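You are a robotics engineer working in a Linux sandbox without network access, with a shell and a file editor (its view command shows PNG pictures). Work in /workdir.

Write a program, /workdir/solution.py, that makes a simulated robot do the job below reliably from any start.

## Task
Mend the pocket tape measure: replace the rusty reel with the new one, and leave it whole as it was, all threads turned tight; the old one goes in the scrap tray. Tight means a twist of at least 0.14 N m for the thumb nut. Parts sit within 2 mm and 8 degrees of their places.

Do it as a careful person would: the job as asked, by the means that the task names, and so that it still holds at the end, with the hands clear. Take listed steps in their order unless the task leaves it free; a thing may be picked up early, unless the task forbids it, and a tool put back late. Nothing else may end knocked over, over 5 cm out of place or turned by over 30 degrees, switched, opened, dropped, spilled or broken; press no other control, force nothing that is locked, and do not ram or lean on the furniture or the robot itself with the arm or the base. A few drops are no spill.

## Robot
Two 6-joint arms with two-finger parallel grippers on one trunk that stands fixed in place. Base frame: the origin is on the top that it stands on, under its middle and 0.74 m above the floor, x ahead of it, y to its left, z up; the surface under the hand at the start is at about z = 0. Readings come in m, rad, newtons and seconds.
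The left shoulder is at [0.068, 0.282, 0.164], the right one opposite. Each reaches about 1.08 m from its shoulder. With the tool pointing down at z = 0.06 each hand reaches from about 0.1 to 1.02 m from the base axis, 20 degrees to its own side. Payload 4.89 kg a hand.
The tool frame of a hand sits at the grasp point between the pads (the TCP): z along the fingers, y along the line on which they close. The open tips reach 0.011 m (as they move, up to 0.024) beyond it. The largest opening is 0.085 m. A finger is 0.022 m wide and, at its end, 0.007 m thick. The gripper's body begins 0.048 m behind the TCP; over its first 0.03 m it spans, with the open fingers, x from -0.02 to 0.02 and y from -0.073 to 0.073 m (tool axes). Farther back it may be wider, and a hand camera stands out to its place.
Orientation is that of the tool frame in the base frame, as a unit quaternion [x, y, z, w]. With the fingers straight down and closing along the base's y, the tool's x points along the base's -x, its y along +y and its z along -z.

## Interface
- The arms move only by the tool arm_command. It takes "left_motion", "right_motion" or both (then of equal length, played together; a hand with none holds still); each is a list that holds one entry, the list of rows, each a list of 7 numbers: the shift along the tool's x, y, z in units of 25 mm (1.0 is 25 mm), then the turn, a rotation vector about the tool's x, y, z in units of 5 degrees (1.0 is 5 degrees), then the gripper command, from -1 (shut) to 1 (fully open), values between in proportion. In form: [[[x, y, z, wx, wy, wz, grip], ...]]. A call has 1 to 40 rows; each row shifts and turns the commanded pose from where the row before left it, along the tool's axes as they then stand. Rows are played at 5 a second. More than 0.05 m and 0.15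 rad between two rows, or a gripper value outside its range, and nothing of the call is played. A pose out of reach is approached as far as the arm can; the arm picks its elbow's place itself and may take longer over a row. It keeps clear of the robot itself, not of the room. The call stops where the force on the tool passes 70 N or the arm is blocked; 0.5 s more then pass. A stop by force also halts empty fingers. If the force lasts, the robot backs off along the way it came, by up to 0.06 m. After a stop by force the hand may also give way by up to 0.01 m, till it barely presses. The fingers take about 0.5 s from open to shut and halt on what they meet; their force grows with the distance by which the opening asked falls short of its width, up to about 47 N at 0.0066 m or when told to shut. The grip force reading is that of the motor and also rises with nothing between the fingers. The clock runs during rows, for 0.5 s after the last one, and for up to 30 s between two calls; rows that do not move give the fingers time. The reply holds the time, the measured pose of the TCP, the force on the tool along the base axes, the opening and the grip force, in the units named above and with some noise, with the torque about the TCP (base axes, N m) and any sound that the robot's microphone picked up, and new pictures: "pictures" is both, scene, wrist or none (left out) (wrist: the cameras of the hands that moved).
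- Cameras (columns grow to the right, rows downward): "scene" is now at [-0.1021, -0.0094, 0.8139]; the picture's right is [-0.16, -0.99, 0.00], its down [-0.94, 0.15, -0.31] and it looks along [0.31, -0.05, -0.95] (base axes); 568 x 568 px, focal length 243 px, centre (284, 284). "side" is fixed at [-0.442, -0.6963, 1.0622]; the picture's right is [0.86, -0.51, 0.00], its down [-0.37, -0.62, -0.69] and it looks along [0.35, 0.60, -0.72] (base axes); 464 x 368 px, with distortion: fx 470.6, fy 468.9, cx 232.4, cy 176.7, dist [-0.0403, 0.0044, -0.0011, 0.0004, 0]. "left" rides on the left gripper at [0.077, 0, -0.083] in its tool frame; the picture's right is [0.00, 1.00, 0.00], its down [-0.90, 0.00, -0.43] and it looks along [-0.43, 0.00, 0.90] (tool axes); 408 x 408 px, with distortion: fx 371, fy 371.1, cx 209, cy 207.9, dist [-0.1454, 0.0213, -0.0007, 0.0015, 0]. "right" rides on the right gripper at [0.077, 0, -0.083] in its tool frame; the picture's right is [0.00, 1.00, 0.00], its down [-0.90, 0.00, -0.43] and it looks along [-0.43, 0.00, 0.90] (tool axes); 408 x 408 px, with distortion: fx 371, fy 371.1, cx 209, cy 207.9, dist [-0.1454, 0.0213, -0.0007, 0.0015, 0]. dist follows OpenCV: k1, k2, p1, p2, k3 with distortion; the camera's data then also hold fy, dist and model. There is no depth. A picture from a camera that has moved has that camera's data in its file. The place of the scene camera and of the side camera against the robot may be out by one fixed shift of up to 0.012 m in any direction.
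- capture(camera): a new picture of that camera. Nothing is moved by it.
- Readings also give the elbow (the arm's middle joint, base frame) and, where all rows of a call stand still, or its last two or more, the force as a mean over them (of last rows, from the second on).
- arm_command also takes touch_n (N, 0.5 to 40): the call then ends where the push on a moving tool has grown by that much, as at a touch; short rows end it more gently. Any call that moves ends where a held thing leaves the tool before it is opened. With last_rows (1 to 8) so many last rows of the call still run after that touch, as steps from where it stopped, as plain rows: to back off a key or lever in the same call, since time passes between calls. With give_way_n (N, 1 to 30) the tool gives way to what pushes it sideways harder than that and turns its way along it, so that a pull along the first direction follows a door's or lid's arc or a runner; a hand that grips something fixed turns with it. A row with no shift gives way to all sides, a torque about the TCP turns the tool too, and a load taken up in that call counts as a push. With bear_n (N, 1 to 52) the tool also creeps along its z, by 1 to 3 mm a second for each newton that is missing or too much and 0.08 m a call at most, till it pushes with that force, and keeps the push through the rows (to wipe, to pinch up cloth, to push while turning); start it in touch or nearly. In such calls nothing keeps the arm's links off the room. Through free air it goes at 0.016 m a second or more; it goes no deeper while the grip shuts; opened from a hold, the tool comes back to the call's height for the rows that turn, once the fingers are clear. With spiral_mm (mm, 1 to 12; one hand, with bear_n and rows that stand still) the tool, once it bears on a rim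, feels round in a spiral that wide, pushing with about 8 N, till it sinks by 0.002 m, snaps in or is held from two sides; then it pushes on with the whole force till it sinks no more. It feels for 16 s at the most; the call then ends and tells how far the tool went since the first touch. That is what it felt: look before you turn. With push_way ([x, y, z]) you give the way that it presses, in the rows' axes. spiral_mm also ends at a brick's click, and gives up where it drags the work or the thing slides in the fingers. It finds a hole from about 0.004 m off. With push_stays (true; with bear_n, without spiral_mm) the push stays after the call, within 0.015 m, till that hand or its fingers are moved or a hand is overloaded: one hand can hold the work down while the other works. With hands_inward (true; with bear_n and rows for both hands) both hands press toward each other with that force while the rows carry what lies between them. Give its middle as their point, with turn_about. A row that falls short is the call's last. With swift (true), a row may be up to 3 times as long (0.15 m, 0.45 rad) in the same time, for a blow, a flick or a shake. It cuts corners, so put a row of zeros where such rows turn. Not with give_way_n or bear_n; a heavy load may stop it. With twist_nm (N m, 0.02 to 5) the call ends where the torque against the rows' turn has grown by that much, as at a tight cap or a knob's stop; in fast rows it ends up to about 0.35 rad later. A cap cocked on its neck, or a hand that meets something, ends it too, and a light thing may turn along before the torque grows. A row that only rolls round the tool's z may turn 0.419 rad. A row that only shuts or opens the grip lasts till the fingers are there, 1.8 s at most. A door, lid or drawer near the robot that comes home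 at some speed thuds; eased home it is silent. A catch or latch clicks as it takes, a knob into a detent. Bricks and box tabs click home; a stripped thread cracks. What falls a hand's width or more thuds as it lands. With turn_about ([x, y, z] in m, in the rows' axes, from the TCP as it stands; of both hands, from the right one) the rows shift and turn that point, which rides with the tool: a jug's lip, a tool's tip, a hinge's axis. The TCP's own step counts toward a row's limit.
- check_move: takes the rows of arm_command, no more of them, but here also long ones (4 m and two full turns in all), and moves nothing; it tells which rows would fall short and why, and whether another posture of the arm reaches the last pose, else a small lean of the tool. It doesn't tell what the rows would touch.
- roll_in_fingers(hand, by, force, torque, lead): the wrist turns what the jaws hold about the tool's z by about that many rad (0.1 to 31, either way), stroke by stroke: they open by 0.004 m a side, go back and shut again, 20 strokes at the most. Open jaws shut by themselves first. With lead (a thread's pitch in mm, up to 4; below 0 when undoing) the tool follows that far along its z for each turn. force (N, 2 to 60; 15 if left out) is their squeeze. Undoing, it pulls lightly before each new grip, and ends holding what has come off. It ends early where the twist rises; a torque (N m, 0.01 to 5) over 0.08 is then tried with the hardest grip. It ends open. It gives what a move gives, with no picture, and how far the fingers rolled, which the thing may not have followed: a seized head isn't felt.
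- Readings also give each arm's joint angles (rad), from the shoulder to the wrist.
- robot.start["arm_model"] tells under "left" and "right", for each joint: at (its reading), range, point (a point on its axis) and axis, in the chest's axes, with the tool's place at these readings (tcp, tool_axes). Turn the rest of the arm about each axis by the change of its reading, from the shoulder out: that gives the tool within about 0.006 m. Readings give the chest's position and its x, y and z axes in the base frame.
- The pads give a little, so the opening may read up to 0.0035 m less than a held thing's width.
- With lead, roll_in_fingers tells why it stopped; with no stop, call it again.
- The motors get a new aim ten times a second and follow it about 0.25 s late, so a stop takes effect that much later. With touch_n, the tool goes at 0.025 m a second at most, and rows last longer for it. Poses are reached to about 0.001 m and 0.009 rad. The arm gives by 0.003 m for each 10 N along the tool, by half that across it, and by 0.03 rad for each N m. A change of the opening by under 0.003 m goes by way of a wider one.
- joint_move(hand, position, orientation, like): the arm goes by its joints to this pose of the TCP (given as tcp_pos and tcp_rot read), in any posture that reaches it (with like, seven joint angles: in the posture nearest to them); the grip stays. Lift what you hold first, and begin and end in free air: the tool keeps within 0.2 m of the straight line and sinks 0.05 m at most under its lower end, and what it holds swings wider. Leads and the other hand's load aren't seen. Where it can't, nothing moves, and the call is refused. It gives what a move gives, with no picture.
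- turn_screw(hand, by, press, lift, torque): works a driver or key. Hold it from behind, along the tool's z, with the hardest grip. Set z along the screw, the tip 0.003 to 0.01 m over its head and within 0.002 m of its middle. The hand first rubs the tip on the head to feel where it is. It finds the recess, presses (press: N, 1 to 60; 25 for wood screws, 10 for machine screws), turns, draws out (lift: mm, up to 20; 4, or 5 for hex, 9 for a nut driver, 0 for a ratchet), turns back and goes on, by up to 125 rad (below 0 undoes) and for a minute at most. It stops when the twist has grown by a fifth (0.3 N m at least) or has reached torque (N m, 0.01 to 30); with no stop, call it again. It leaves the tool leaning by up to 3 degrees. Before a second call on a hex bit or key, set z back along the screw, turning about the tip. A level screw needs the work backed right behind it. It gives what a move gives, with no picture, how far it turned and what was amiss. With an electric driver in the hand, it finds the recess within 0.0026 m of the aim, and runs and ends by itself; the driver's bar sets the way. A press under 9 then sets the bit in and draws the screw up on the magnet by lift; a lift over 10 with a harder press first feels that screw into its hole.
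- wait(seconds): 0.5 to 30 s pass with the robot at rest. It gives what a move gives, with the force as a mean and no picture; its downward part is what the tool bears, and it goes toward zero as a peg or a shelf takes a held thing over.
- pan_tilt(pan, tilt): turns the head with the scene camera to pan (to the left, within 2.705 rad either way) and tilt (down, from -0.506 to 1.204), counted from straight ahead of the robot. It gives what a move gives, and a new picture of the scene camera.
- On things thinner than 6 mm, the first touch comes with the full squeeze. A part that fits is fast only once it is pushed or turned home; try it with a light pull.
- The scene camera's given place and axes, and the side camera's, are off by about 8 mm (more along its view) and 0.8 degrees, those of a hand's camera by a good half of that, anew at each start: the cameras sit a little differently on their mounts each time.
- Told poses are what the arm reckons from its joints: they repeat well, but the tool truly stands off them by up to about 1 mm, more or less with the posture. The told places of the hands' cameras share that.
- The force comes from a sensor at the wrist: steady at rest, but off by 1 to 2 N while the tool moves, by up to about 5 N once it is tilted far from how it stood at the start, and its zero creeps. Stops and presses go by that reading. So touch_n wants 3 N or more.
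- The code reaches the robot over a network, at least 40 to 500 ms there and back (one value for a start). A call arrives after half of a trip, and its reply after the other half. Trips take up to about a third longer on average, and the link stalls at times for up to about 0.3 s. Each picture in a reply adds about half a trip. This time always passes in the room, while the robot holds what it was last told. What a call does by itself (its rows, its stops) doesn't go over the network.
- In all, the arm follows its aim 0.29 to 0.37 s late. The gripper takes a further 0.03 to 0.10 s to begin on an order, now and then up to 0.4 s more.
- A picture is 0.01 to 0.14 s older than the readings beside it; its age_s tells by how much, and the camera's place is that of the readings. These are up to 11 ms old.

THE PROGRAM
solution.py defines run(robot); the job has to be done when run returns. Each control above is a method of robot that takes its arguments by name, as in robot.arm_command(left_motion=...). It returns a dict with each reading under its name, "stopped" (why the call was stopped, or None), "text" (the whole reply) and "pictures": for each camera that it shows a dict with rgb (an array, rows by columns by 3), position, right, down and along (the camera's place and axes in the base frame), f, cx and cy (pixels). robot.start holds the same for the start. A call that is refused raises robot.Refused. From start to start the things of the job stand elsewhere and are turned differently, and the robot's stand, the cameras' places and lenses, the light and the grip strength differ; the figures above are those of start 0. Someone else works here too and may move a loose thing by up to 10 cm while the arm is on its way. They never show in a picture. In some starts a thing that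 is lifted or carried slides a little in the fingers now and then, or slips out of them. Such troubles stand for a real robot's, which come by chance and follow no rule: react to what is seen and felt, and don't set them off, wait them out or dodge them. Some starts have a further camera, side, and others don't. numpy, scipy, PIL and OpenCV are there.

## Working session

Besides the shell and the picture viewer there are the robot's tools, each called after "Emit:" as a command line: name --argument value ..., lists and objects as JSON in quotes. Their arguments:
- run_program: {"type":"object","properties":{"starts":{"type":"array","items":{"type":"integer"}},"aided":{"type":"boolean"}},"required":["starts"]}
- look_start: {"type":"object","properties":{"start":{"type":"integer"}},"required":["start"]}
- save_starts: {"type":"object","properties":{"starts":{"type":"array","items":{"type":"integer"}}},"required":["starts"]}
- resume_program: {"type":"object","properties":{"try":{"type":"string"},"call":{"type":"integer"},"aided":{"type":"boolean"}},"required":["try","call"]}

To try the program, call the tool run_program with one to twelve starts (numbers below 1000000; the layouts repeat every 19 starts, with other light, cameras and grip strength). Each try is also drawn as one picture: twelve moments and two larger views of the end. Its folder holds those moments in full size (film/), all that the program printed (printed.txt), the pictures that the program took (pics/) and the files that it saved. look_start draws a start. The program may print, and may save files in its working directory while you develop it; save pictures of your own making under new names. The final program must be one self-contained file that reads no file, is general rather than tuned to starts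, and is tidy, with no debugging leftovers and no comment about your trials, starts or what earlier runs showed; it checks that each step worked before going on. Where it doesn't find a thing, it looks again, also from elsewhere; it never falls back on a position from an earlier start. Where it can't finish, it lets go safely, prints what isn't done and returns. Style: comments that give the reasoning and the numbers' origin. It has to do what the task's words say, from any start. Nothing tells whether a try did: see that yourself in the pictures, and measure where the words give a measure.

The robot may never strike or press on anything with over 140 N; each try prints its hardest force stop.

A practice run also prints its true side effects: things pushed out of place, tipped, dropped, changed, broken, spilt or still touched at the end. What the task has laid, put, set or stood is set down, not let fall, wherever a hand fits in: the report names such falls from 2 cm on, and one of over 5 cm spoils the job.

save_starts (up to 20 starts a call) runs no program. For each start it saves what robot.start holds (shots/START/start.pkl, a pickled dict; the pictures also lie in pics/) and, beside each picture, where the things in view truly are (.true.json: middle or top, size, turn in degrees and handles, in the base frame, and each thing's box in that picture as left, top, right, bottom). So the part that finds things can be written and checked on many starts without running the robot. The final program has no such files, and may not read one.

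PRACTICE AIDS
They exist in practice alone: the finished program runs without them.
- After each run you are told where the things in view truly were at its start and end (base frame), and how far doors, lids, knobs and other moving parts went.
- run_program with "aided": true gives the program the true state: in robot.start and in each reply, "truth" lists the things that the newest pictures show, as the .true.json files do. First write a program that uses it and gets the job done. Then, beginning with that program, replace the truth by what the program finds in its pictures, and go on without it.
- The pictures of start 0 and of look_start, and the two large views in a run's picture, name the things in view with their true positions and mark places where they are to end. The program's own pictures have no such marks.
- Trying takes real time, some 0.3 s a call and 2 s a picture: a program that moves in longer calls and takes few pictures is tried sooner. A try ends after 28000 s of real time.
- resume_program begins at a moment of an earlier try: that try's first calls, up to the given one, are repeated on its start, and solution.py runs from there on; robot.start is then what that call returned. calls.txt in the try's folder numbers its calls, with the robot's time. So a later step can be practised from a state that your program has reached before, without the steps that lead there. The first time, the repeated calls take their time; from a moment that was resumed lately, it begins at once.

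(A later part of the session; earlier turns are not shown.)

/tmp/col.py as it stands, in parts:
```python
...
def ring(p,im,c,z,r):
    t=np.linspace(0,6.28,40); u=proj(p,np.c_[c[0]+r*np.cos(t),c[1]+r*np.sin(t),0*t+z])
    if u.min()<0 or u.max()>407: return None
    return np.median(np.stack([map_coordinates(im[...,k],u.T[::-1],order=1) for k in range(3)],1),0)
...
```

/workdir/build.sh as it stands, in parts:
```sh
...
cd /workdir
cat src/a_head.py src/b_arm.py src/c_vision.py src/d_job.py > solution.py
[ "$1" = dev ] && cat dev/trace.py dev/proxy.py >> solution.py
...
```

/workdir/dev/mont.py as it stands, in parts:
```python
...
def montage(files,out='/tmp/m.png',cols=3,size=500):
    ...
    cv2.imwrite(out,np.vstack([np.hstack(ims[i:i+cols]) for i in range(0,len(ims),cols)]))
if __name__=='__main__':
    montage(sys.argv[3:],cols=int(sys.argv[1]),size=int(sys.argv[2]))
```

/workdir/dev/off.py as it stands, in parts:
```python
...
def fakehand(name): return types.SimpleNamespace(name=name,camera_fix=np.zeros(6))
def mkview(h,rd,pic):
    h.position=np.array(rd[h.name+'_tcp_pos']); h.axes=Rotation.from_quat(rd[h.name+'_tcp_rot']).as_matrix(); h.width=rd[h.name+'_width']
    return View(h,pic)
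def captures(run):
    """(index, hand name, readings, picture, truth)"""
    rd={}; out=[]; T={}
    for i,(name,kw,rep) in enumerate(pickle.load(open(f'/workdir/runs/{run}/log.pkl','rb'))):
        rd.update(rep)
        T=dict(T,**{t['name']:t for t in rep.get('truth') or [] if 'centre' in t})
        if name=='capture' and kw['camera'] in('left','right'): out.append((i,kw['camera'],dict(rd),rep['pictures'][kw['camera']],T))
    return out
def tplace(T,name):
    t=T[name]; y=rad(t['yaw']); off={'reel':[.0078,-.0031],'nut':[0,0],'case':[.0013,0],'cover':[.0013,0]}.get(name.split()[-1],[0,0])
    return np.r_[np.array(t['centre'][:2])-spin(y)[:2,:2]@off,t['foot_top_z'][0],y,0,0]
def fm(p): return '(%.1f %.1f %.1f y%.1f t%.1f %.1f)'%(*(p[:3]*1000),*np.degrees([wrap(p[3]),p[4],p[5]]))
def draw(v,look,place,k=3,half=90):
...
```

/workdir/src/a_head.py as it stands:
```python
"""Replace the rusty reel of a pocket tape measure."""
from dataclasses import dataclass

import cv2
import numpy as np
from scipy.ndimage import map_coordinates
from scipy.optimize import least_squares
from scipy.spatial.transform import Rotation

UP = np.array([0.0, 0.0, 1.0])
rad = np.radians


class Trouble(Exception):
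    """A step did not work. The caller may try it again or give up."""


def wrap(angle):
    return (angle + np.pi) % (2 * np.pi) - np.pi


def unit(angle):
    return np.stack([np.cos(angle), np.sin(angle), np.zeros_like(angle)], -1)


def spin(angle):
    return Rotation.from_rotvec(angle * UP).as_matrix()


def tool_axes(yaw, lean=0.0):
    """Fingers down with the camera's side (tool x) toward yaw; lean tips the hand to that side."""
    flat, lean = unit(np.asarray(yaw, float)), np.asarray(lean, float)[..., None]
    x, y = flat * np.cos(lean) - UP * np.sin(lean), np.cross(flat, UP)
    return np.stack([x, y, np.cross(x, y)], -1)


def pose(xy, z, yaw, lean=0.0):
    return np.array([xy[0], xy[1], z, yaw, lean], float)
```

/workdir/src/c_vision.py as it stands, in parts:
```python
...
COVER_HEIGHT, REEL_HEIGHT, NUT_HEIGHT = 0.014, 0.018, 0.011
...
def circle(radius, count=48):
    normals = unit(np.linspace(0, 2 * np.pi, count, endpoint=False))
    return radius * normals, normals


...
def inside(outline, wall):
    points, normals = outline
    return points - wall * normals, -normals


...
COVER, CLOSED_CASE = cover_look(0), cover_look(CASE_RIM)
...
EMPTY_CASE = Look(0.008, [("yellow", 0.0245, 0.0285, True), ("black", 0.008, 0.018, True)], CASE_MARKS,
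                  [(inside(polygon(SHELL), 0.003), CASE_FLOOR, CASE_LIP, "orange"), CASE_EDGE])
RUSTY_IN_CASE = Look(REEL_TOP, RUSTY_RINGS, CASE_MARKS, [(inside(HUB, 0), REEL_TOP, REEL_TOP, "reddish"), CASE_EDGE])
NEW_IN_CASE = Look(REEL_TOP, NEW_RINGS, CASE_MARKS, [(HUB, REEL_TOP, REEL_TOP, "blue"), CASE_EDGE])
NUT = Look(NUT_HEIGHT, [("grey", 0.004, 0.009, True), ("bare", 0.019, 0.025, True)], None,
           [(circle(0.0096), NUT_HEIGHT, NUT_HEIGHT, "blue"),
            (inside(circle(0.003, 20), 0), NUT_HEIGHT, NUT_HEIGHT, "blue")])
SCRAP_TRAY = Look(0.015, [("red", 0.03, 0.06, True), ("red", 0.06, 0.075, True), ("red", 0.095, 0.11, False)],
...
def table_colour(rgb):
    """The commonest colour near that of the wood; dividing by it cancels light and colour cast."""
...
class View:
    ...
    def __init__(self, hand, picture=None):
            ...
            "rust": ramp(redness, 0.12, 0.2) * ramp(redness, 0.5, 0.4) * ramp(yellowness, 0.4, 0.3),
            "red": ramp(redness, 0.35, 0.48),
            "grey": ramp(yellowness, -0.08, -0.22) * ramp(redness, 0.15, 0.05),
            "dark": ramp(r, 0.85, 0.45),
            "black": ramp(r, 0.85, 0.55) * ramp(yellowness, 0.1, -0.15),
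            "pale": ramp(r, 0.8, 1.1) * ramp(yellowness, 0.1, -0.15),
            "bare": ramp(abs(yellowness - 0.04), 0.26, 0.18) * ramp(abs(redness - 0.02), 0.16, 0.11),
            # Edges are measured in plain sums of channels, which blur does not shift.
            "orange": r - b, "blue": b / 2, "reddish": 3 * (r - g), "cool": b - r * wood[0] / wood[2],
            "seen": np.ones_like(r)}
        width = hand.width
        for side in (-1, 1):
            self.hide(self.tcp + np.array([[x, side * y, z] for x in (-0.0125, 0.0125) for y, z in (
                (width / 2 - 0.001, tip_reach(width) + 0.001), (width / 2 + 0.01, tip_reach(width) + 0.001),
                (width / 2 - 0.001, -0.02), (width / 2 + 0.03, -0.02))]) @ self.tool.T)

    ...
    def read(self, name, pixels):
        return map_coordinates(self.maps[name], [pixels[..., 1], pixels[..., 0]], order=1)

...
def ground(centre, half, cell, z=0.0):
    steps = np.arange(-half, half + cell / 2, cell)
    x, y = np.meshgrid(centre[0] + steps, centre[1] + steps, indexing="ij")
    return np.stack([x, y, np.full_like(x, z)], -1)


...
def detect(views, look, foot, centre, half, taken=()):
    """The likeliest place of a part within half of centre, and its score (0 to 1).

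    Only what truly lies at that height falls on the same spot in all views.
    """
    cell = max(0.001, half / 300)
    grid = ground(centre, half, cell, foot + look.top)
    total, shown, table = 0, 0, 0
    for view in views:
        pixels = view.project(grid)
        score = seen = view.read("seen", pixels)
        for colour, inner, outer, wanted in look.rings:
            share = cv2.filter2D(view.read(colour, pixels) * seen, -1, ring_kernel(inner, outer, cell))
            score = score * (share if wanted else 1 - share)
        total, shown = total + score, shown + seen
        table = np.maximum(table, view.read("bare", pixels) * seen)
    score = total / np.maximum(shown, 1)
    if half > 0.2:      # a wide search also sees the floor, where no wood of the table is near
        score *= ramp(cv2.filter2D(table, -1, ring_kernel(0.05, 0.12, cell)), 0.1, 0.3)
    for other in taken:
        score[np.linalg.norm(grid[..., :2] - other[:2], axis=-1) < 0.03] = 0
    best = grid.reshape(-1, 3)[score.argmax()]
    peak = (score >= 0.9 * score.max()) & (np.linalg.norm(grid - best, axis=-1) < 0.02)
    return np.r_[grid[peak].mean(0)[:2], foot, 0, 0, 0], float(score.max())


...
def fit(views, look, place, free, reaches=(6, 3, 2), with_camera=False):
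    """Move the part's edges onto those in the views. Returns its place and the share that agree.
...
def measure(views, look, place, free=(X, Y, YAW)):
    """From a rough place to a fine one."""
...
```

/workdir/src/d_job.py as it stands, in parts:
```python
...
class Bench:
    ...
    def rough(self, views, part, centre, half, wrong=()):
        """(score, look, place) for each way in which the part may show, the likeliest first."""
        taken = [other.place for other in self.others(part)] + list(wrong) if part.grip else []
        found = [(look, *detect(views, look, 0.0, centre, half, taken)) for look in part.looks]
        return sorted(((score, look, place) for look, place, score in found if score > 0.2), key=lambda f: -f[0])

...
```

View /tmp/m.png

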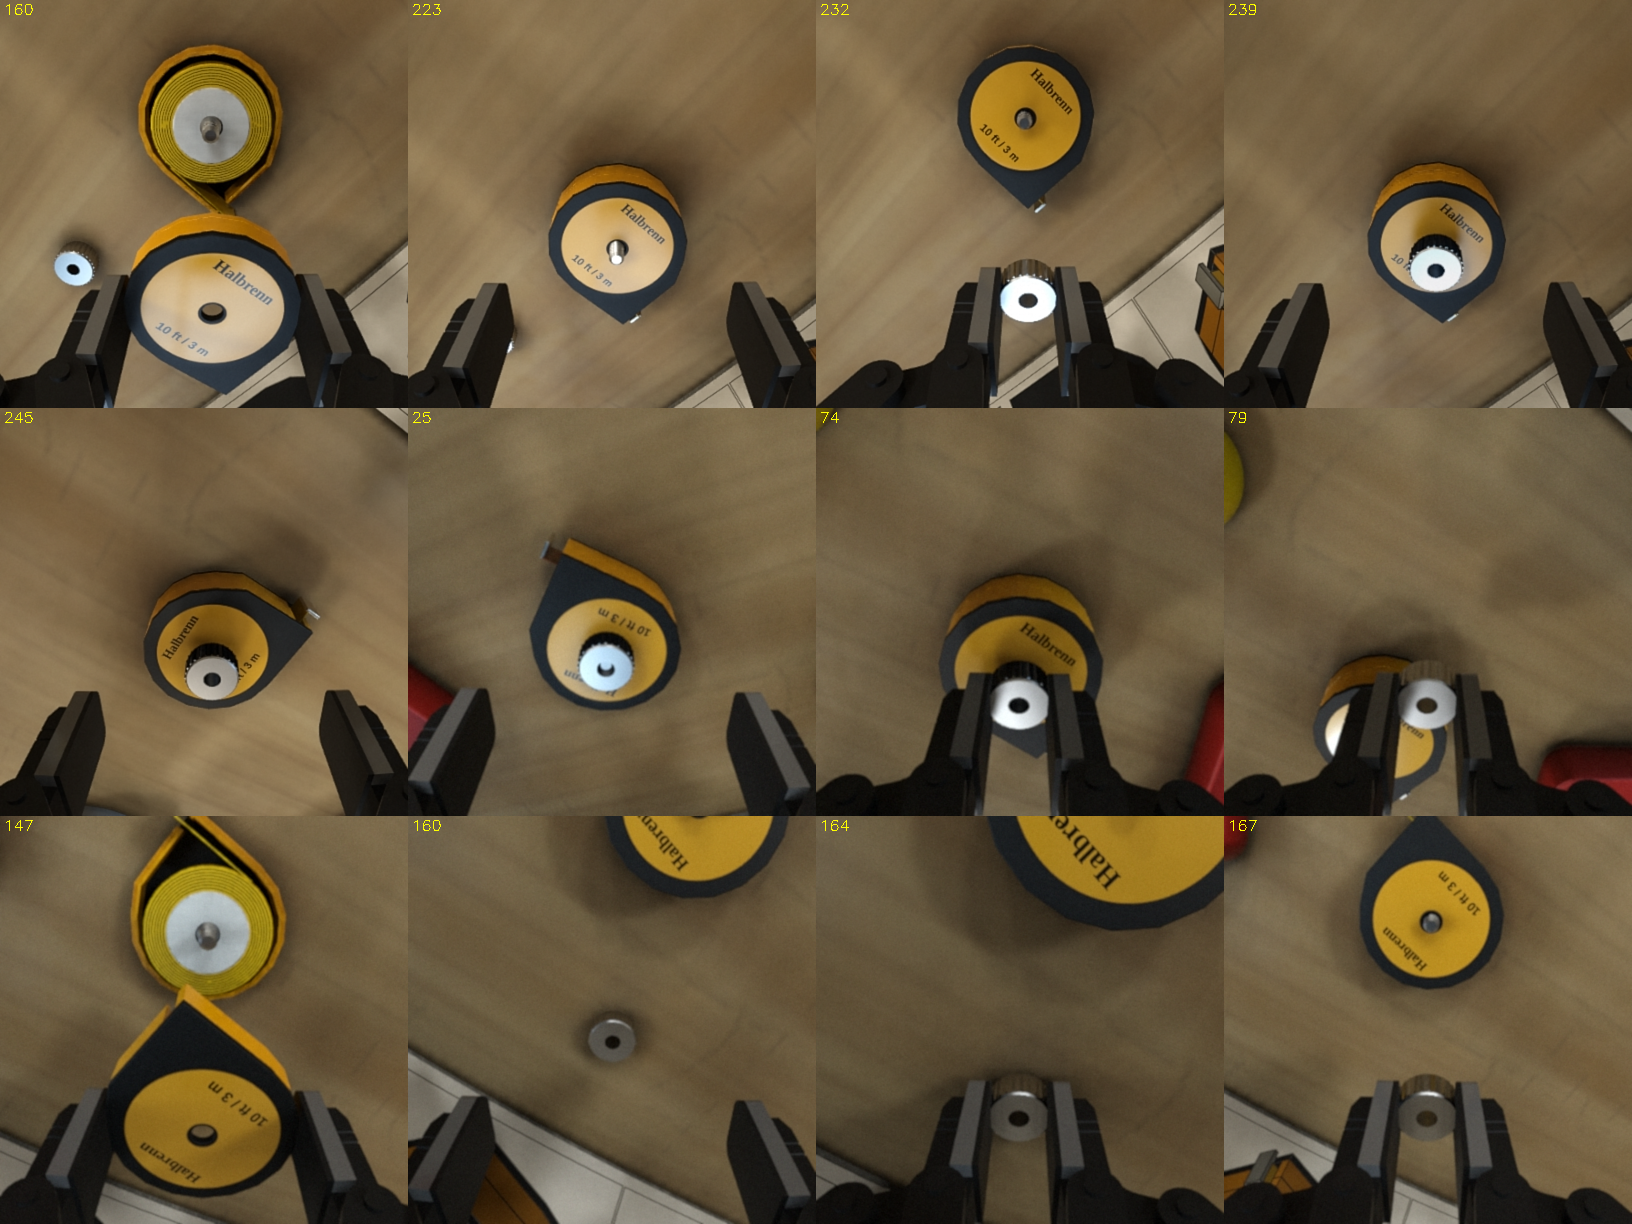

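```bash
cd /workdir && cat > /tmp/t6.py <<'E'
exec(open('/workdir/dev/off.py').read())
c4=captures('013_start4')
h=fakehand('left'); h.camera_fix=np.array([-1.,-4.6,-1.1,-0.8,3.3,14.5])/1000
ims=[]
for i,n,rd,pic,T in c4:
    if i in (223,239,245):
        v=mkview(h,rd,pic); t=tplace(T,'tape measure case')
        for nm,look in (('closed',CLOSED_CASE),('new',NEW_IN_CASE),('rusty',RUSTY_IN_CASE),('empty',EMPTY_CASE)):
            p,s=detect([v],look,0,t,0.14); print(i,nm,fm(p-t),s)
            p,a=measure([v],look,p); print('   ',fm(p-t),a)
        ims.append(draw(v,CLOSED_CASE,t))
        ims.append(cv2.cvtColor((v.maps['label']*255).astype(np.uint8),cv2.COLOR_GRAY2BGR))
        print(table_colour(pic['rgb'].astype(float)+4))
montage(ims,cols=3,size=540)
E
python3 /tmp/t6.py
```

```text
223 closed (0.4 0.6 0.0 y0.0 t0.0 0.0) 0.6209565997123718
    (0.5 0.5 0.0 y-1.3 t0.0 0.0) 0.5530303120613098
223 new (4.6 7.2 0.0 y0.0 t0.0 0.0) 0.01366385817527771
    (7.2 6.8 0.0 y-134.9 t0.0 0.0) 0.1621568351984024
223 rusty (-7.2 16.1 0.0 y0.0 t0.0 0.0) 0.0052990480326116085
    (-7.2 16.1 0.0 y-98.0 t0.0 0.0) 0.0
223 empty (-2.2 2.6 0.0 y0.0 t0.0 0.0) 0.062293458729982376
    (2.3 -0.4 0.0 y178.6 t0.0 0.0) 0.12442674487829208
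[134. 111.  78.]
239 closed (0.8 -0.2 0.0 y1.0 t0.0 0.0) 0.4831375479698181
    (0.8 -0.3 0.0 y0.4 t0.0 0.0) 0.5757575631141663
239 new (9.3 -9.6 0.0 y1.0 t0.0 0.0) 0.11233943700790405
    (7.0 -12.4 0.0 y-158.9 t0.0 0.0) 0.18319320678710938
239 rusty (15.0 13.0 0.0 y1.0 t0.0 0.0) 0.004280332941561937
    (13.4 12.3 0.0 y-133.6 t0.0 0.0) 0.07216013222932816
239 empty (-1.9 1.9 0.0 y1.0 t0.0 0.0) 0.10133665800094604
    (0.8 -3.8 0.0 y149.4 t0.0 0.0) 0.14037543535232544
[118.  98.  68.]
245 closed (-0.2 -0.5 0.0 y1.0 t0.0 0.0) 0.7572650909423828
    (-0.2 -0.6 0.0 y0.3 t0.0 0.0) 0.9242424368858337
245 new (-11.9 -7.9 0.0 y1.0 t0.0 0.0) 0.3625597655773163
    (-13.4 -5.3 0.0 y99.6 t0.0 0.0) 0.179781973361969
245 rusty (-14.4 -8.6 0.0 y1.0 t0.0 0.0) 0.005799494218081236
    (-13.3 -5.5 0.0 y102.6 t0.0 0.0) 0.19025523960590363
245 empty (7.5 -10.3 0.0 y1.0 t0.0 0.0) 0.16064602136611938
    (3.2 -6.9 0.0 y-165.9 t0.0 0.0) 0.13116711378097534
[128. 107.  76.]
```

View /tmp/m.png

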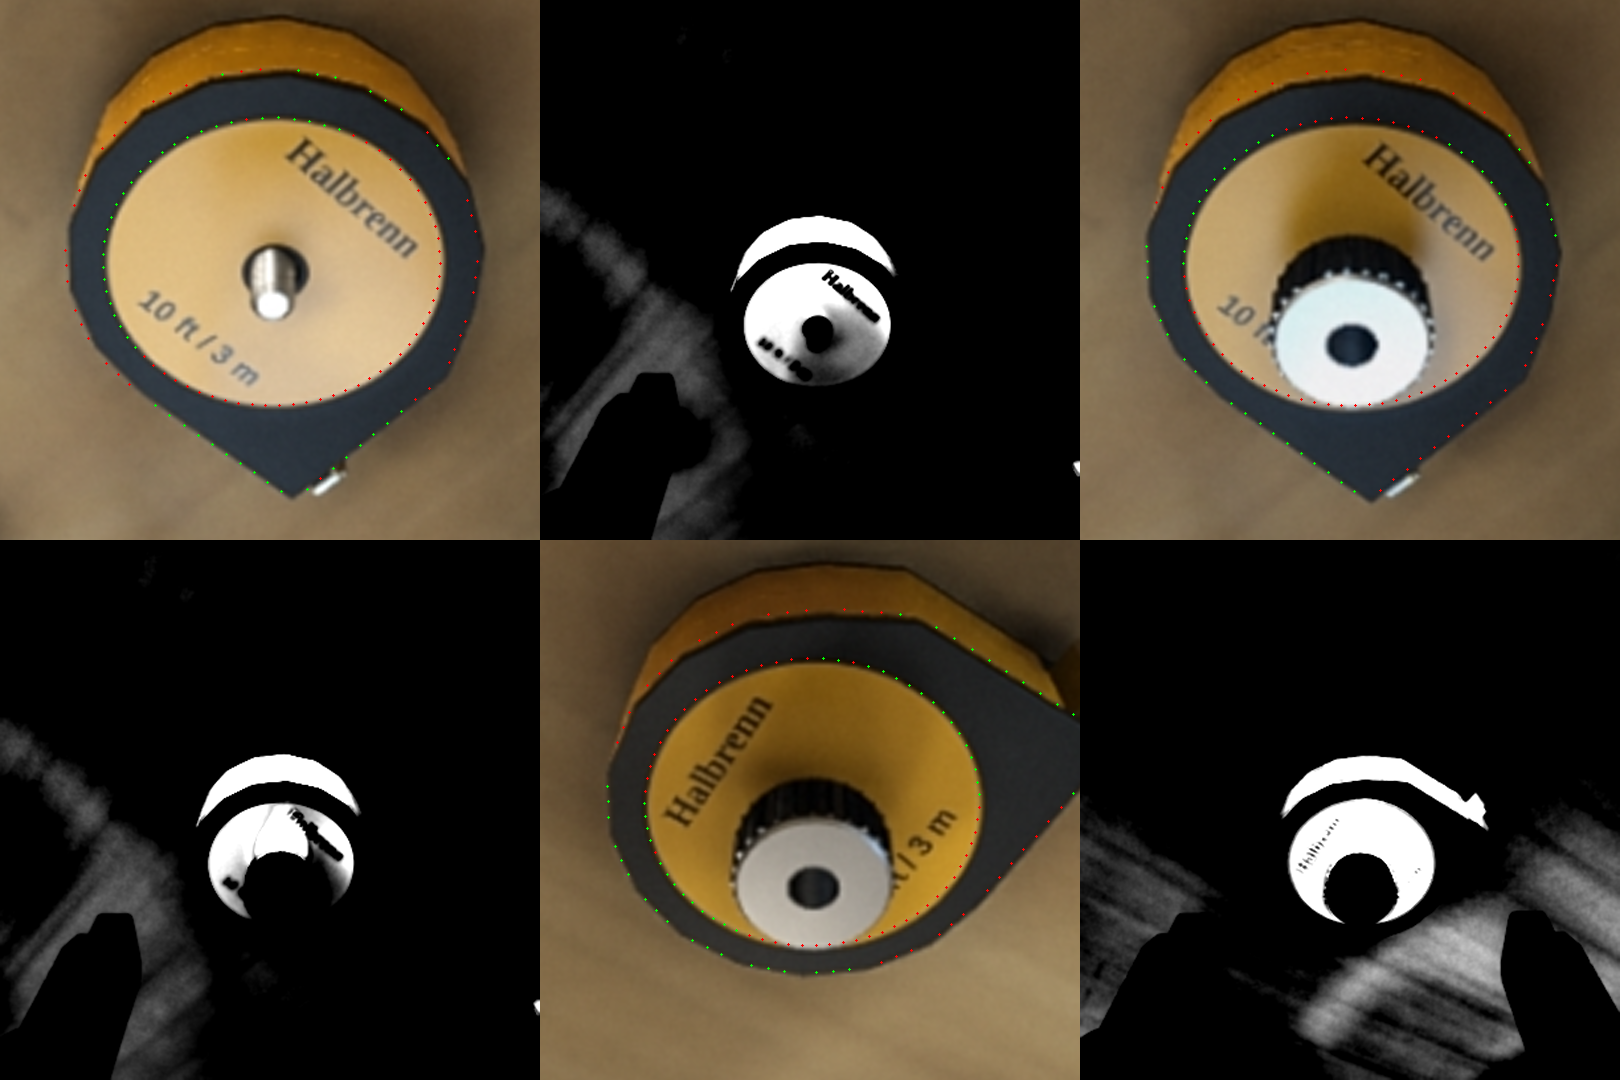

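```bash
cd /workdir && cat > dev/replay.py <<'E'
"""Replay a recorded try through its own solution.py (or another file); stops after call `upto`."""
import pickle,sys,os
class Stop(BaseException): pass
class Fake:
    class Refused(Exception): pass
    def __init__(s,run,upto):
        s.log=pickle.load(open(f'/workdir/runs/{run}/log.pkl','rb')); s.start=s.log[0][2]; s.i=0; s.upto=upto
    def __getattr__(s,name):
        def f(**kw):
            s.i+=1
            if s.i>s.upto or s.i>=len(s.log): raise Stop()
            assert s.log[s.i][0]==name,(s.i,name,s.log[s.i][0])
            return s.log[s.i][2]
        return f
def replay(run,upto,file=None,patch=None):
    g={'__name__':'sol'}; import types
    m=types.ModuleType('sol'); sys.modules['sol']=m; g=m.__dict__
    exec(compile(open(file or f'/workdir/runs/{run}/solution.py').read(),'sol','exec'),g)
    jobs=[]; init=g['Job'].__init__
    def i2(s,r): init(s,r); jobs.append(s)
    g['Job'].__init__=i2
    if patch: patch(g)
    g['PROXY']=g['Proxy'](Fake(run,upto))
    try: g['_run'](g['PROXY'])
    except Stop: pass
    return g,jobs[0]
E
cat > /tmp/t7.py <<'E'
import sys; sys.path.insert(0,'/workdir/dev')
from replay import *
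g,j=replay('013_start4',239)
print(g['_fits'][-6:]); print([(p.name,p.apart,p.place) for p in (j.case,j.nut,j.cover,j.new,j.rusty)])
E
python3 /tmp/t7.py | tail -5
```

```text
[472 #232] held True (-0.0 0.2 -28.3 y-134.7) 0.89 fit  err(0.4 -0.6 -0.1 y82.0)
[479 #235] let go thumb nut (201.6 27.6 31.1 y0.1) F [-0.7 -0.5  0.9] case 0.94  err(0.0 -0.5 0.0 y-0.4)
[483 #239] MISS tape measure CLOSED_CASE (201.7 27.5 0.0 y-1.4) 0.00  err(0.0 -0.5 0.0 y-0.4)
[('NUT', (array([ 0.2, -0.1,  0. ,  0. ,  0. ,  0. ]), 0.8970588445663452)), ('NUT', (array([ 0.2, -0.1,  0. , -0. ,  0. ,  0. ]), 0.8936170339584351)), ('NUT', (array([ 0.2, -0. ,  0.1, -0. ,  0. ,  0. ]), 0.8913043737411499)), ('CLOSED_CASE', (array([ 0.2,  0. ,  0. , -0. ,  0. ,  0. ]), 0.9357512593269348)), ('CLOSED_CASE', (array([0.2, 0. , 0. , 0.7, 0. , 0. ]), 0.0)), ('CLOSED_CASE', (array([0.2, 0. , 0. , 0.7, 0. , 0. ]), 0.0))]
[('tape measure', True, array([ 0.2,  0. ,  0. , -0. ,  0. ,  0. ])), ('thumb nut', False, array([0.2, 0. , 0. , 0. , 0. , 0. ])), ('cover', False, array([ 0.2,  0. ,  0. , -0. ,  0. ,  0. ])), ('new reel', False, array([ 0.2,  0. ,  0. , -0. ,  0. ,  0. ])), ('rusty reel', True, array([ 0.1, -0.2,  0. ,  0.7,  0. ,  0. ]))]
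```

```bash
cd /workdir && cat >> /tmp/t7.py <<'E'
import numpy as np; np.set_printoptions(precision=4)
v=j.view; print(v.maps['seen'].mean(), v.tcp, j.hand.camera_fix, g['_fits'][-1])
print(j.rough([v],j.case,j.case.place,0.14)[0][::2])
print(g['measure']([v],g['CLOSED_CASE'],j.case.place))
p=g['detect']([v],g['CLOSED_CASE'],0.0,j.case.place,0.02); print(p)
E
python3 /tmp/t7.py | tail -5
```

```text
[('tape measure', True, array([ 0.2,  0. ,  0. , -0. ,  0. ,  0. ])), ('thumb nut', False, array([0.2, 0. , 0. , 0. , 0. , 0. ])), ('cover', False, array([ 0.2,  0. ,  0. , -0. ,  0. ,  0. ])), ('new reel', False, array([ 0.2,  0. ,  0. , -0. ,  0. ,  0. ])), ('rusty reel', True, array([ 0.1, -0.2,  0. ,  0.7,  0. ,  0. ]))]
0.8612973 [0.2024 0.0265 0.0754] [-0.001  -0.0046 -0.0011 -0.0008  0.0033  0.0145] ('CLOSED_CASE', (array([0.183 , 0.0473, 0.    , 0.6807, 0.    , 0.    ]), 0.0))
(0.48662763833999634, array([0.2024, 0.0279, 0.    , 0.    , 0.    , 0.    ]))
(array([ 0.2025,  0.0277,  0.    , -0.0098,  0.    ,  0.    ]), 0.5757575631141663)
(array([0.1826, 0.0467, 0.    , 0.    , 0.    , 0.    ]), 0.30532199144363403)
```

```bash
cd /workdir && cat > dev/calls.py <<'E'
import pickle,sys,numpy as np
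from scipy.spatial.transform import Rotation as R
np.set_printoptions(precision=1,suppress=True,linewidth=240)
run,a,b=sys.argv[1],int(sys.argv[2]),int(sys.argv[3]); names=sys.argv[4:]
log=pickle.load(open(f'/workdir/runs/{run}/log.pkl','rb'))
for i,(n,kw,rep) in enumerate(log):
    if not a<=i<=b: continue
    h='left' if 'left_motion' in kw or kw.get('camera')=='left' else 'right'
    o={k:v for k,v in kw.items() if 'motion' not in k}
    rows=kw.get(h+'_motion',[[]])[0]
    s=f"#{i} {rep.get('clock',0):.1f} {n[:3]} {h[0]} {len(rows)} {o}"
    if h+'_tcp_pos' in rep:
        M=R.from_quat(rep[h+'_tcp_rot']).as_matrix()
        s+=f" p{np.array(rep[h+'_tcp_pos'])*1000} y{np.degrees(np.arctan2(M[1,0],M[0,0])):.1f} t{np.degrees(M[:2,2])} F{np.array(rep[h+'_wrist_force'])} M{np.array(rep[h+'_moment'])*1000} w{rep[h+'_width']*1000:.1f} {str(rep.get('stopped'))[:50]}"
    for t in rep.get('truth') or []:
        if 'centre' in t and any(x in t['name'] for x in names): s+=f"\n      {t['name']} {np.array(t['centre'])*1000} {np.array(t['foot_top_z'])*1000} y{t['yaw']} t{t['tilt']}"
    print(s)
E
python3 dev/calls.py 013_start4 160 170 cover case; python3 dev/calls.py 013_start4 215 220 ;  python3 dev/calls.py 013_start9 147 155; python3 dev/calls.py 013_start4 183 186 cover;  python3 dev/calls.py 013_start4 201 203 cover
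```

```text
#160 0.0 cap l 0 {'camera': 'left'}
      tape measure case [202.  27.  17.] [ 0. 34.] y0.0 t0
      tape measure cover [236.  -9.  59.] [51. 66.] y3.0 t0
#161 347.5 arm l 4 {} p[202.3  27.3  64.5] y129.3 t[0. 0.] F[-0.3 -0.3  0.4] M[ 40. -50. -20.] w57.2 None
      tape measure case [202.  27.  17.] [ 0. 34.] y0.0 t0
      tape measure cover [203.  28.  47.] [40. 54.] y-1.0 t0
#162 349.0 arm l 2 {} p[201.1  27.3  61.1] y129.3 t[0. 0.] F[ 0.2 -0.1  0.8] M[ 10.  20. -10.] w57.2 None
      tape measure case [202.  27.  17.] [ 0. 34.] y0.0 t0
      tape measure cover [202.  28.  44.] [37. 51.] y-1.0 t0
#163 350.3 arm l 1 {} p[200.8  27.6  64.2] y129.3 t[0. 0.] F[0.2 0.1 0. ] M[-20.  20. -30.] w57.2 None
      tape measure case [202.  27.  17.] [ 0. 34.] y0.0 t0
      tape measure cover [202.  28.  47.] [40. 54.] y-1.0 t0
#164 351.9 arm l 3 {} p[201.7  26.8  60.1] y128.8 t[0. 0.] F[ 0.1 -0.2  0.3] M[ 30.  10. -20.] w57.2 None
      tape measure case [202.  27.  17.] [ 0. 34.] y0.0 t0
      tape measure cover [202.  27.  43.] [36. 50.] y-1.0 t0
#165 356.9 arm l 25 {'touch_n': 3.0} p[202.   26.5  38. ] y128.8 t[-0.  -0.1] F[-0.1  0.1  1.4] M[-10. -20. -20.] w57.2 stopped in row 21 (left hand): the force on the to
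      tape measure case [202.  27.  17.] [ 0. 34.] y0.0 t0
      tape measure cover [203.  27.  21.] [13. 28.] y-1.0 t0
#166 358.9 arm l 5 {'bear_n': 7} p[202.   26.3  37.8] y128.8 t[-0.3 -0.3] F[-0.6  0.9  6. ] M[-50.  80. -40.] w57.2 None
      tape measure case [202.  27.  17.] [ 0. 34.] y0.0 t0
      tape measure cover [203.  27.  21.] [13. 28.] y-1.0 t0
#167 360.2 arm l 1 {} p[202.1  26.2  37.9] y128.7 t[-0.3 -0.1] F[-0.1  0.3  3.7] M[ 40.  70. -30.] w57.2 None
      tape measure case [202.  27.  17.] [ 0. 34.] y0.0 t0
      tape measure cover [203.  27.  21.] [13. 28.] y-1.0 t0
#168 362.2 arm l 5 {} p[201.9  26.5  63.8] y128.7 t[-0.3 -0.3] F[-0.3  0.2  0. ] M[-30. -30. -40.] w57.2 None
      tape measure case [202.  27.  17.] [ 0. 34.] y0.0 t0
      tape measure cover [202.  27.  46.] [39. 54.] y-1.0 t0
#169 364.0 arm l 4 {} p[176.6  89.4  63.8] y134.5 t[-0.2 -0.1] F[-0.2 -0.4  0. ] M[ 70. -40. -10.] w57.2 None
      tape measure case [202.  27.  17.] [ 0. 34.] y0.0 t0
      tape measure cover [177.  90.  46.] [39. 54.] y5.0 t0
#170 0.0 cap l 0 {'camera': 'left'}
      tape measure case [202.  27.  17.] [ 0. 34.] y0.0 t0
      tape measure cover [177.  90.  46.] [39. 54.] y5.0 t0
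#215 0.0 cap l 0 {'camera': 'left'}
#216 444.5 arm l 4 {} p[200.8  27.3  62.9] y129.1 t[0.3 0.4] F[ 0.3 -0.5  0.3] M[ 70.  20. -30.] w57.2 None
#217 446.2 arm l 3 {} p[201.4  27.1  58.7] y129.1 t[ 0.2 -0.2] F[ 0.  -0.4  0.5] M[ 60. -10. -20.] w57.2 None
#218 451.2 arm l 25 {'touch_n': 3.0} p[201.5  27.2  36.6] y129.1 t[ 0.2 -0.2] F[-0.4  0.   1.2] M[-30. -60. -20.] w57.2 stopped in row 21 (left hand): the force on the to
#219 453.3 arm l 5 {'bear_n': 7} p[201.1  27.   34.5] y129.1 t[ 0.2 -0.1] F[-1.   0.1  1. ] M[   0. -140.  -20.] w57.2 None
#220 454.7 arm l 1 {} p[201.1  27.   34.4] y129.1 t[ 0.2 -0.1] F[-0.6 -0.4  0.9] M[ 60. -90. -20.] w74.1 None
#147 0.0 cap r 0 {'camera': 'right'}
#148 290.4 arm r 4 {} p[186.   -7.6  65.1] y-153.8 t[-0.2 -0.1] F[ 0.5  0.1 -0.3] M[-10.  70.   0.] w57.1 None
#149 292.0 arm r 3 {} p[186.1  -7.4  60.9] y-153.8 t[-0.2 -0.1] F[ 0.  -0.5 -0.6] M[ 90. -10. -10.] w57.1 None
#150 293.1 arm r 1 {} p[186.1  -7.3  64.8] y-153.8 t[-0.1  0.1] F[-0.1  0.  -0.5] M[ 10. -40.   0.] w57.1 None
#151 294.6 arm r 3 {} p[185.7  -8.4  60.7] y-153.8 t[ 0.3 -0.2] F[-0.5  0.8 -0.3] M[-120.  -80.   20.] w57.1 None
#152 295.7 arm r 1 {} p[185.6  -8.4  64.6] y-153.8 t[0.5 0.4] F[-0.1  0.8 -0.4] M[-110.  -50.    0.] w57.1 None
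#153 297.3 arm r 3 {} p[185.9  -7.7  60.5] y-153.3 t[0.1 0.4] F[ 0.1  0.1 -0.5] M[-30.  10.  20.] w57.1 None
#154 302.6 arm r 25 {'touch_n': 3.0} p[185.8  -7.7  35.7] y-153.3 t[0.  0.4] F[-0.1  1.1  0.8] M[-130.  -40.    0.] w57.1 stopped in row 23 (right hand): the force on the t
#155 304.0 arm r 1 {} p[185.7  -7.7  35.6] y-153.3 t[0.  0.4] F[0.2 0.9 0.1] M[-120.   20.    0.] w74.5 None
#183 0.0 cap l 0 {'camera': 'left'}
      tape measure cover [141. 125.   7.] [ 0. 15.] y5.0 t0
#184 389.6 arm l 7 {} p[140.5 124.1  65.6] y134.8 t[-0.1 -0.1] F[-0.5 -0.5 -0.1] M[ 80. -60. -30.] w57.2 None
      tape measure cover [141. 125.  48.] [41. 56.] y5.0 t0
#185 392.4 arm l 9 {} p[233.8 -10.2  75.8] y132.4 t[-0.  -0.1] F[-0.8  0.   0.8] M[   0. -100.  -30.] w57.2 None
      tape measure cover [235. -10.  61.] [52. 70.] y2.0 t3
#186 0.0 cap l 0 {'camera': 'left'}
      tape measure cover [235.  -9.  61.] [52. 70.] y2.0 t3
#201 0.0 cap l 0 {'camera': 'left'}
      tape measure cover [141. 125.   7.] [ 0. 15.] y5.0 t0
#202 421.4 arm l 7 {} p[140.9 124.5  65. ] y134.6 t[-0.  -0.1] F[-0.1 -0.2  0.4] M[ 10. -20. -40.] w0.0 stopped in row 7 (left hand): the held thing left 
      tape measure cover [142. 125.   7.] [ 0. 15.] y4.0 t0
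#203 422.9 arm l 1 {} p[140.9 124.5  64.9] y134.6 t[-0.  -0.1] F[-0.2 -0.3  0.2] M[ 40. -30. -40.] w14.8 None
      tape measure cover [142. 125.   7.] [ 0. 15.] y4.0 t0
```

```bash
cd /workdir && python3 - <<'E'
import re
p='src/c_vision.py'; s=open(p).read()
s=s.replace('''    cell = max(0.001, half / 300)
    grid = ground(centre, half, cell, foot + look.top)
''','''    cell, rim = max(0.001, half / 300), max(ring[2] for ring in look.rings)
    grid = ground(centre, half + rim, cell, foot + look.top)
''')
s=s.replace('''    score = total / np.maximum(shown, 1)
''','''    score = total / np.maximum(shown, 1) * (abs(grid[..., :2] - centre[:2]).max(-1) <= half)
''')
s=s.replace('''           [(circle(0.0096), NUT_HEIGHT, NUT_HEIGHT, "blue"),
            (inside(circle(0.003, 20), 0), NUT_HEIGHT, NUT_HEIGHT, "blue")])''','''           [(circle(0.0096), NUT_HEIGHT, NUT_HEIGHT, "steel"),
            (inside(circle(0.003, 20), 0), NUT_HEIGHT, NUT_HEIGHT, "steel")])''')
s=s.replace('''"cool": b - r * wood[0] / wood[2],
''','''"cool": b - r * wood[0] / wood[2],
            "steel": 2 * b - r,
''')
open(p,'w').write(s)
E
cat > /tmp/t8.py <<'E'
exec(open('/workdir/dev/off.py').read())
FIX={('013_start4','left'):[-1.,-4.6,-1.1,-0.8,3.3,14.5],('013_start4','right'):[-3.1,-5.7,-7.7,-3.,2.2,10.4],('013_start9','right'):[1.2,-4.1,9.8,-7.5,3.4,-25.]}
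ims=[]
for run,idx in (('013_start4',(74,79,225,229,232)),('013_start9',(74,79,160,164,167,169,214,221))):
  for i,n,rd,pic,T in captures(run):
    if i in idx:
        h=fakehand(n); h.camera_fix=np.array(FIX[run,n])/1000
        v=mkview(h,rd,pic); t=tplace(T,'thumb nut'); t[3]=0
        rgb=cv2.GaussianBlur(pic['rgb'].astype(np.float32),(0,0),.8)+4; wood=table_colour(rgb); r,g,b=np.moveaxis(rgb/wood,-1,0)
        out=f'{run} {i} det %.2f'%detect([v],NUT,t[2],t,0.02)[1]
        for nm,m in (('blue',b/2),('2b-r',2*b-r),('b-.7r',2*b-1.4*r),('cool',b-r*wood[0]/wood[2])):
            v.maps['steel']=m
            p,a=fit([v],NUT,t,(X,Y),(10,6,3,2)); out+=' | %s %s %.2f'%(nm,(p-t)[:2]*1000,a)
        v.maps['steel']=2*b-r; p,a=fit([v],NUT,t,(X,Y),(10,6,3,2))
        print(out); ims.append(draw(v,NUT,p,5,45))
montage(ims,cols=5,size=320)
E
python3 /tmp/t8.py
```

```text
013_start4 74 det 0.13 | blue [0.6 0.9] 0.89 | 2b-r [0.6 0.9] 0.86 | b-.7r [0.6 0.9] 0.86 | cool [-2.3 -1. ] 0.20
013_start4 79 det 0.29 | blue [0.8 0.8] 0.73 | 2b-r [0.8 0.8] 0.77 | b-.7r [0.8 0.8] 0.80 | cool [0.9 1.1] 0.20
013_start4 225 det 1.00 | blue [-0.5  0.4] 0.90 | 2b-r [-0.5  0.4] 0.91 | b-.7r [-0.5  0.4] 0.93 | cool [0.1 1. ] 0.35
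013_start4 229 det 0.37 | blue [0.5 0.3] 0.89 | 2b-r [0.5 0.3] 0.89 | b-.7r [0.5 0.3] 0.89 | cool [ 0.9 -0.2] 0.29
013_start4 232 det 0.37 | blue [ 0.3 -0.5] 0.89 | 2b-r [ 0.3 -0.5] 0.89 | b-.7r [ 0.3 -0.5] 0.89 | cool [ 0.7 -0.8] 0.35
013_start9 74 det 0.16 | blue [-0.5  0.1] 0.95 | 2b-r [-0.5  0.1] 0.95 | b-.7r [-0.5  0.1] 0.95 | cool [0. 0.] 0.00
013_start9 79 det 0.26 | blue [ 0.5 -0.3] 0.96 | 2b-r [ 0.5 -0.3] 0.95 | b-.7r [ 0.5 -0.2] 0.95 | cool [ 0.6 -0.3] 0.43
013_start9 160 det 1.00 | blue [-1.1 -0.6] 0.51 | 2b-r [-1.1 -0.5] 0.69 | b-.7r [-1.1 -0.5] 0.69 | cool [-2.1 -1. ] 0.26
013_start9 164 det 0.34 | blue [-1.4 -0.4] 0.74 | 2b-r [-1.4 -0.4] 0.82 | b-.7r [-1.4 -0.4] 0.80 | cool [-2.3 -0.8] 0.25
013_start9 167 det 0.31 | blue [-1.   0.3] 0.33 | 2b-r [-1.   0.1] 0.44 | b-.7r [-1.   0.1] 0.53 | cool [-1.  -0.6] 0.25
013_start9 169 det 0.21 | blue [-1.8 -0.4] 0.27 | 2b-r [-1.8 -0.7] 0.32 | b-.7r [-1.8 -0.7] 0.34 | cool [0. 0.] 0.00
013_start9 214 det 1.00 | blue [-0.9 -0.4] 0.55 | 2b-r [-0.9 -0.4] 0.69 | b-.7r [-0.9 -0.4] 0.69 | cool [-1.4 -1.1] 0.21
013_start9 221 det 0.33 | blue [-1.8  0.1] 0.36 | 2b-r [-1.5 -0.1] 0.50 | b-.7r [-1.7  0.1] 0.48 | cool [-1.9 -0.9] 0.22
```

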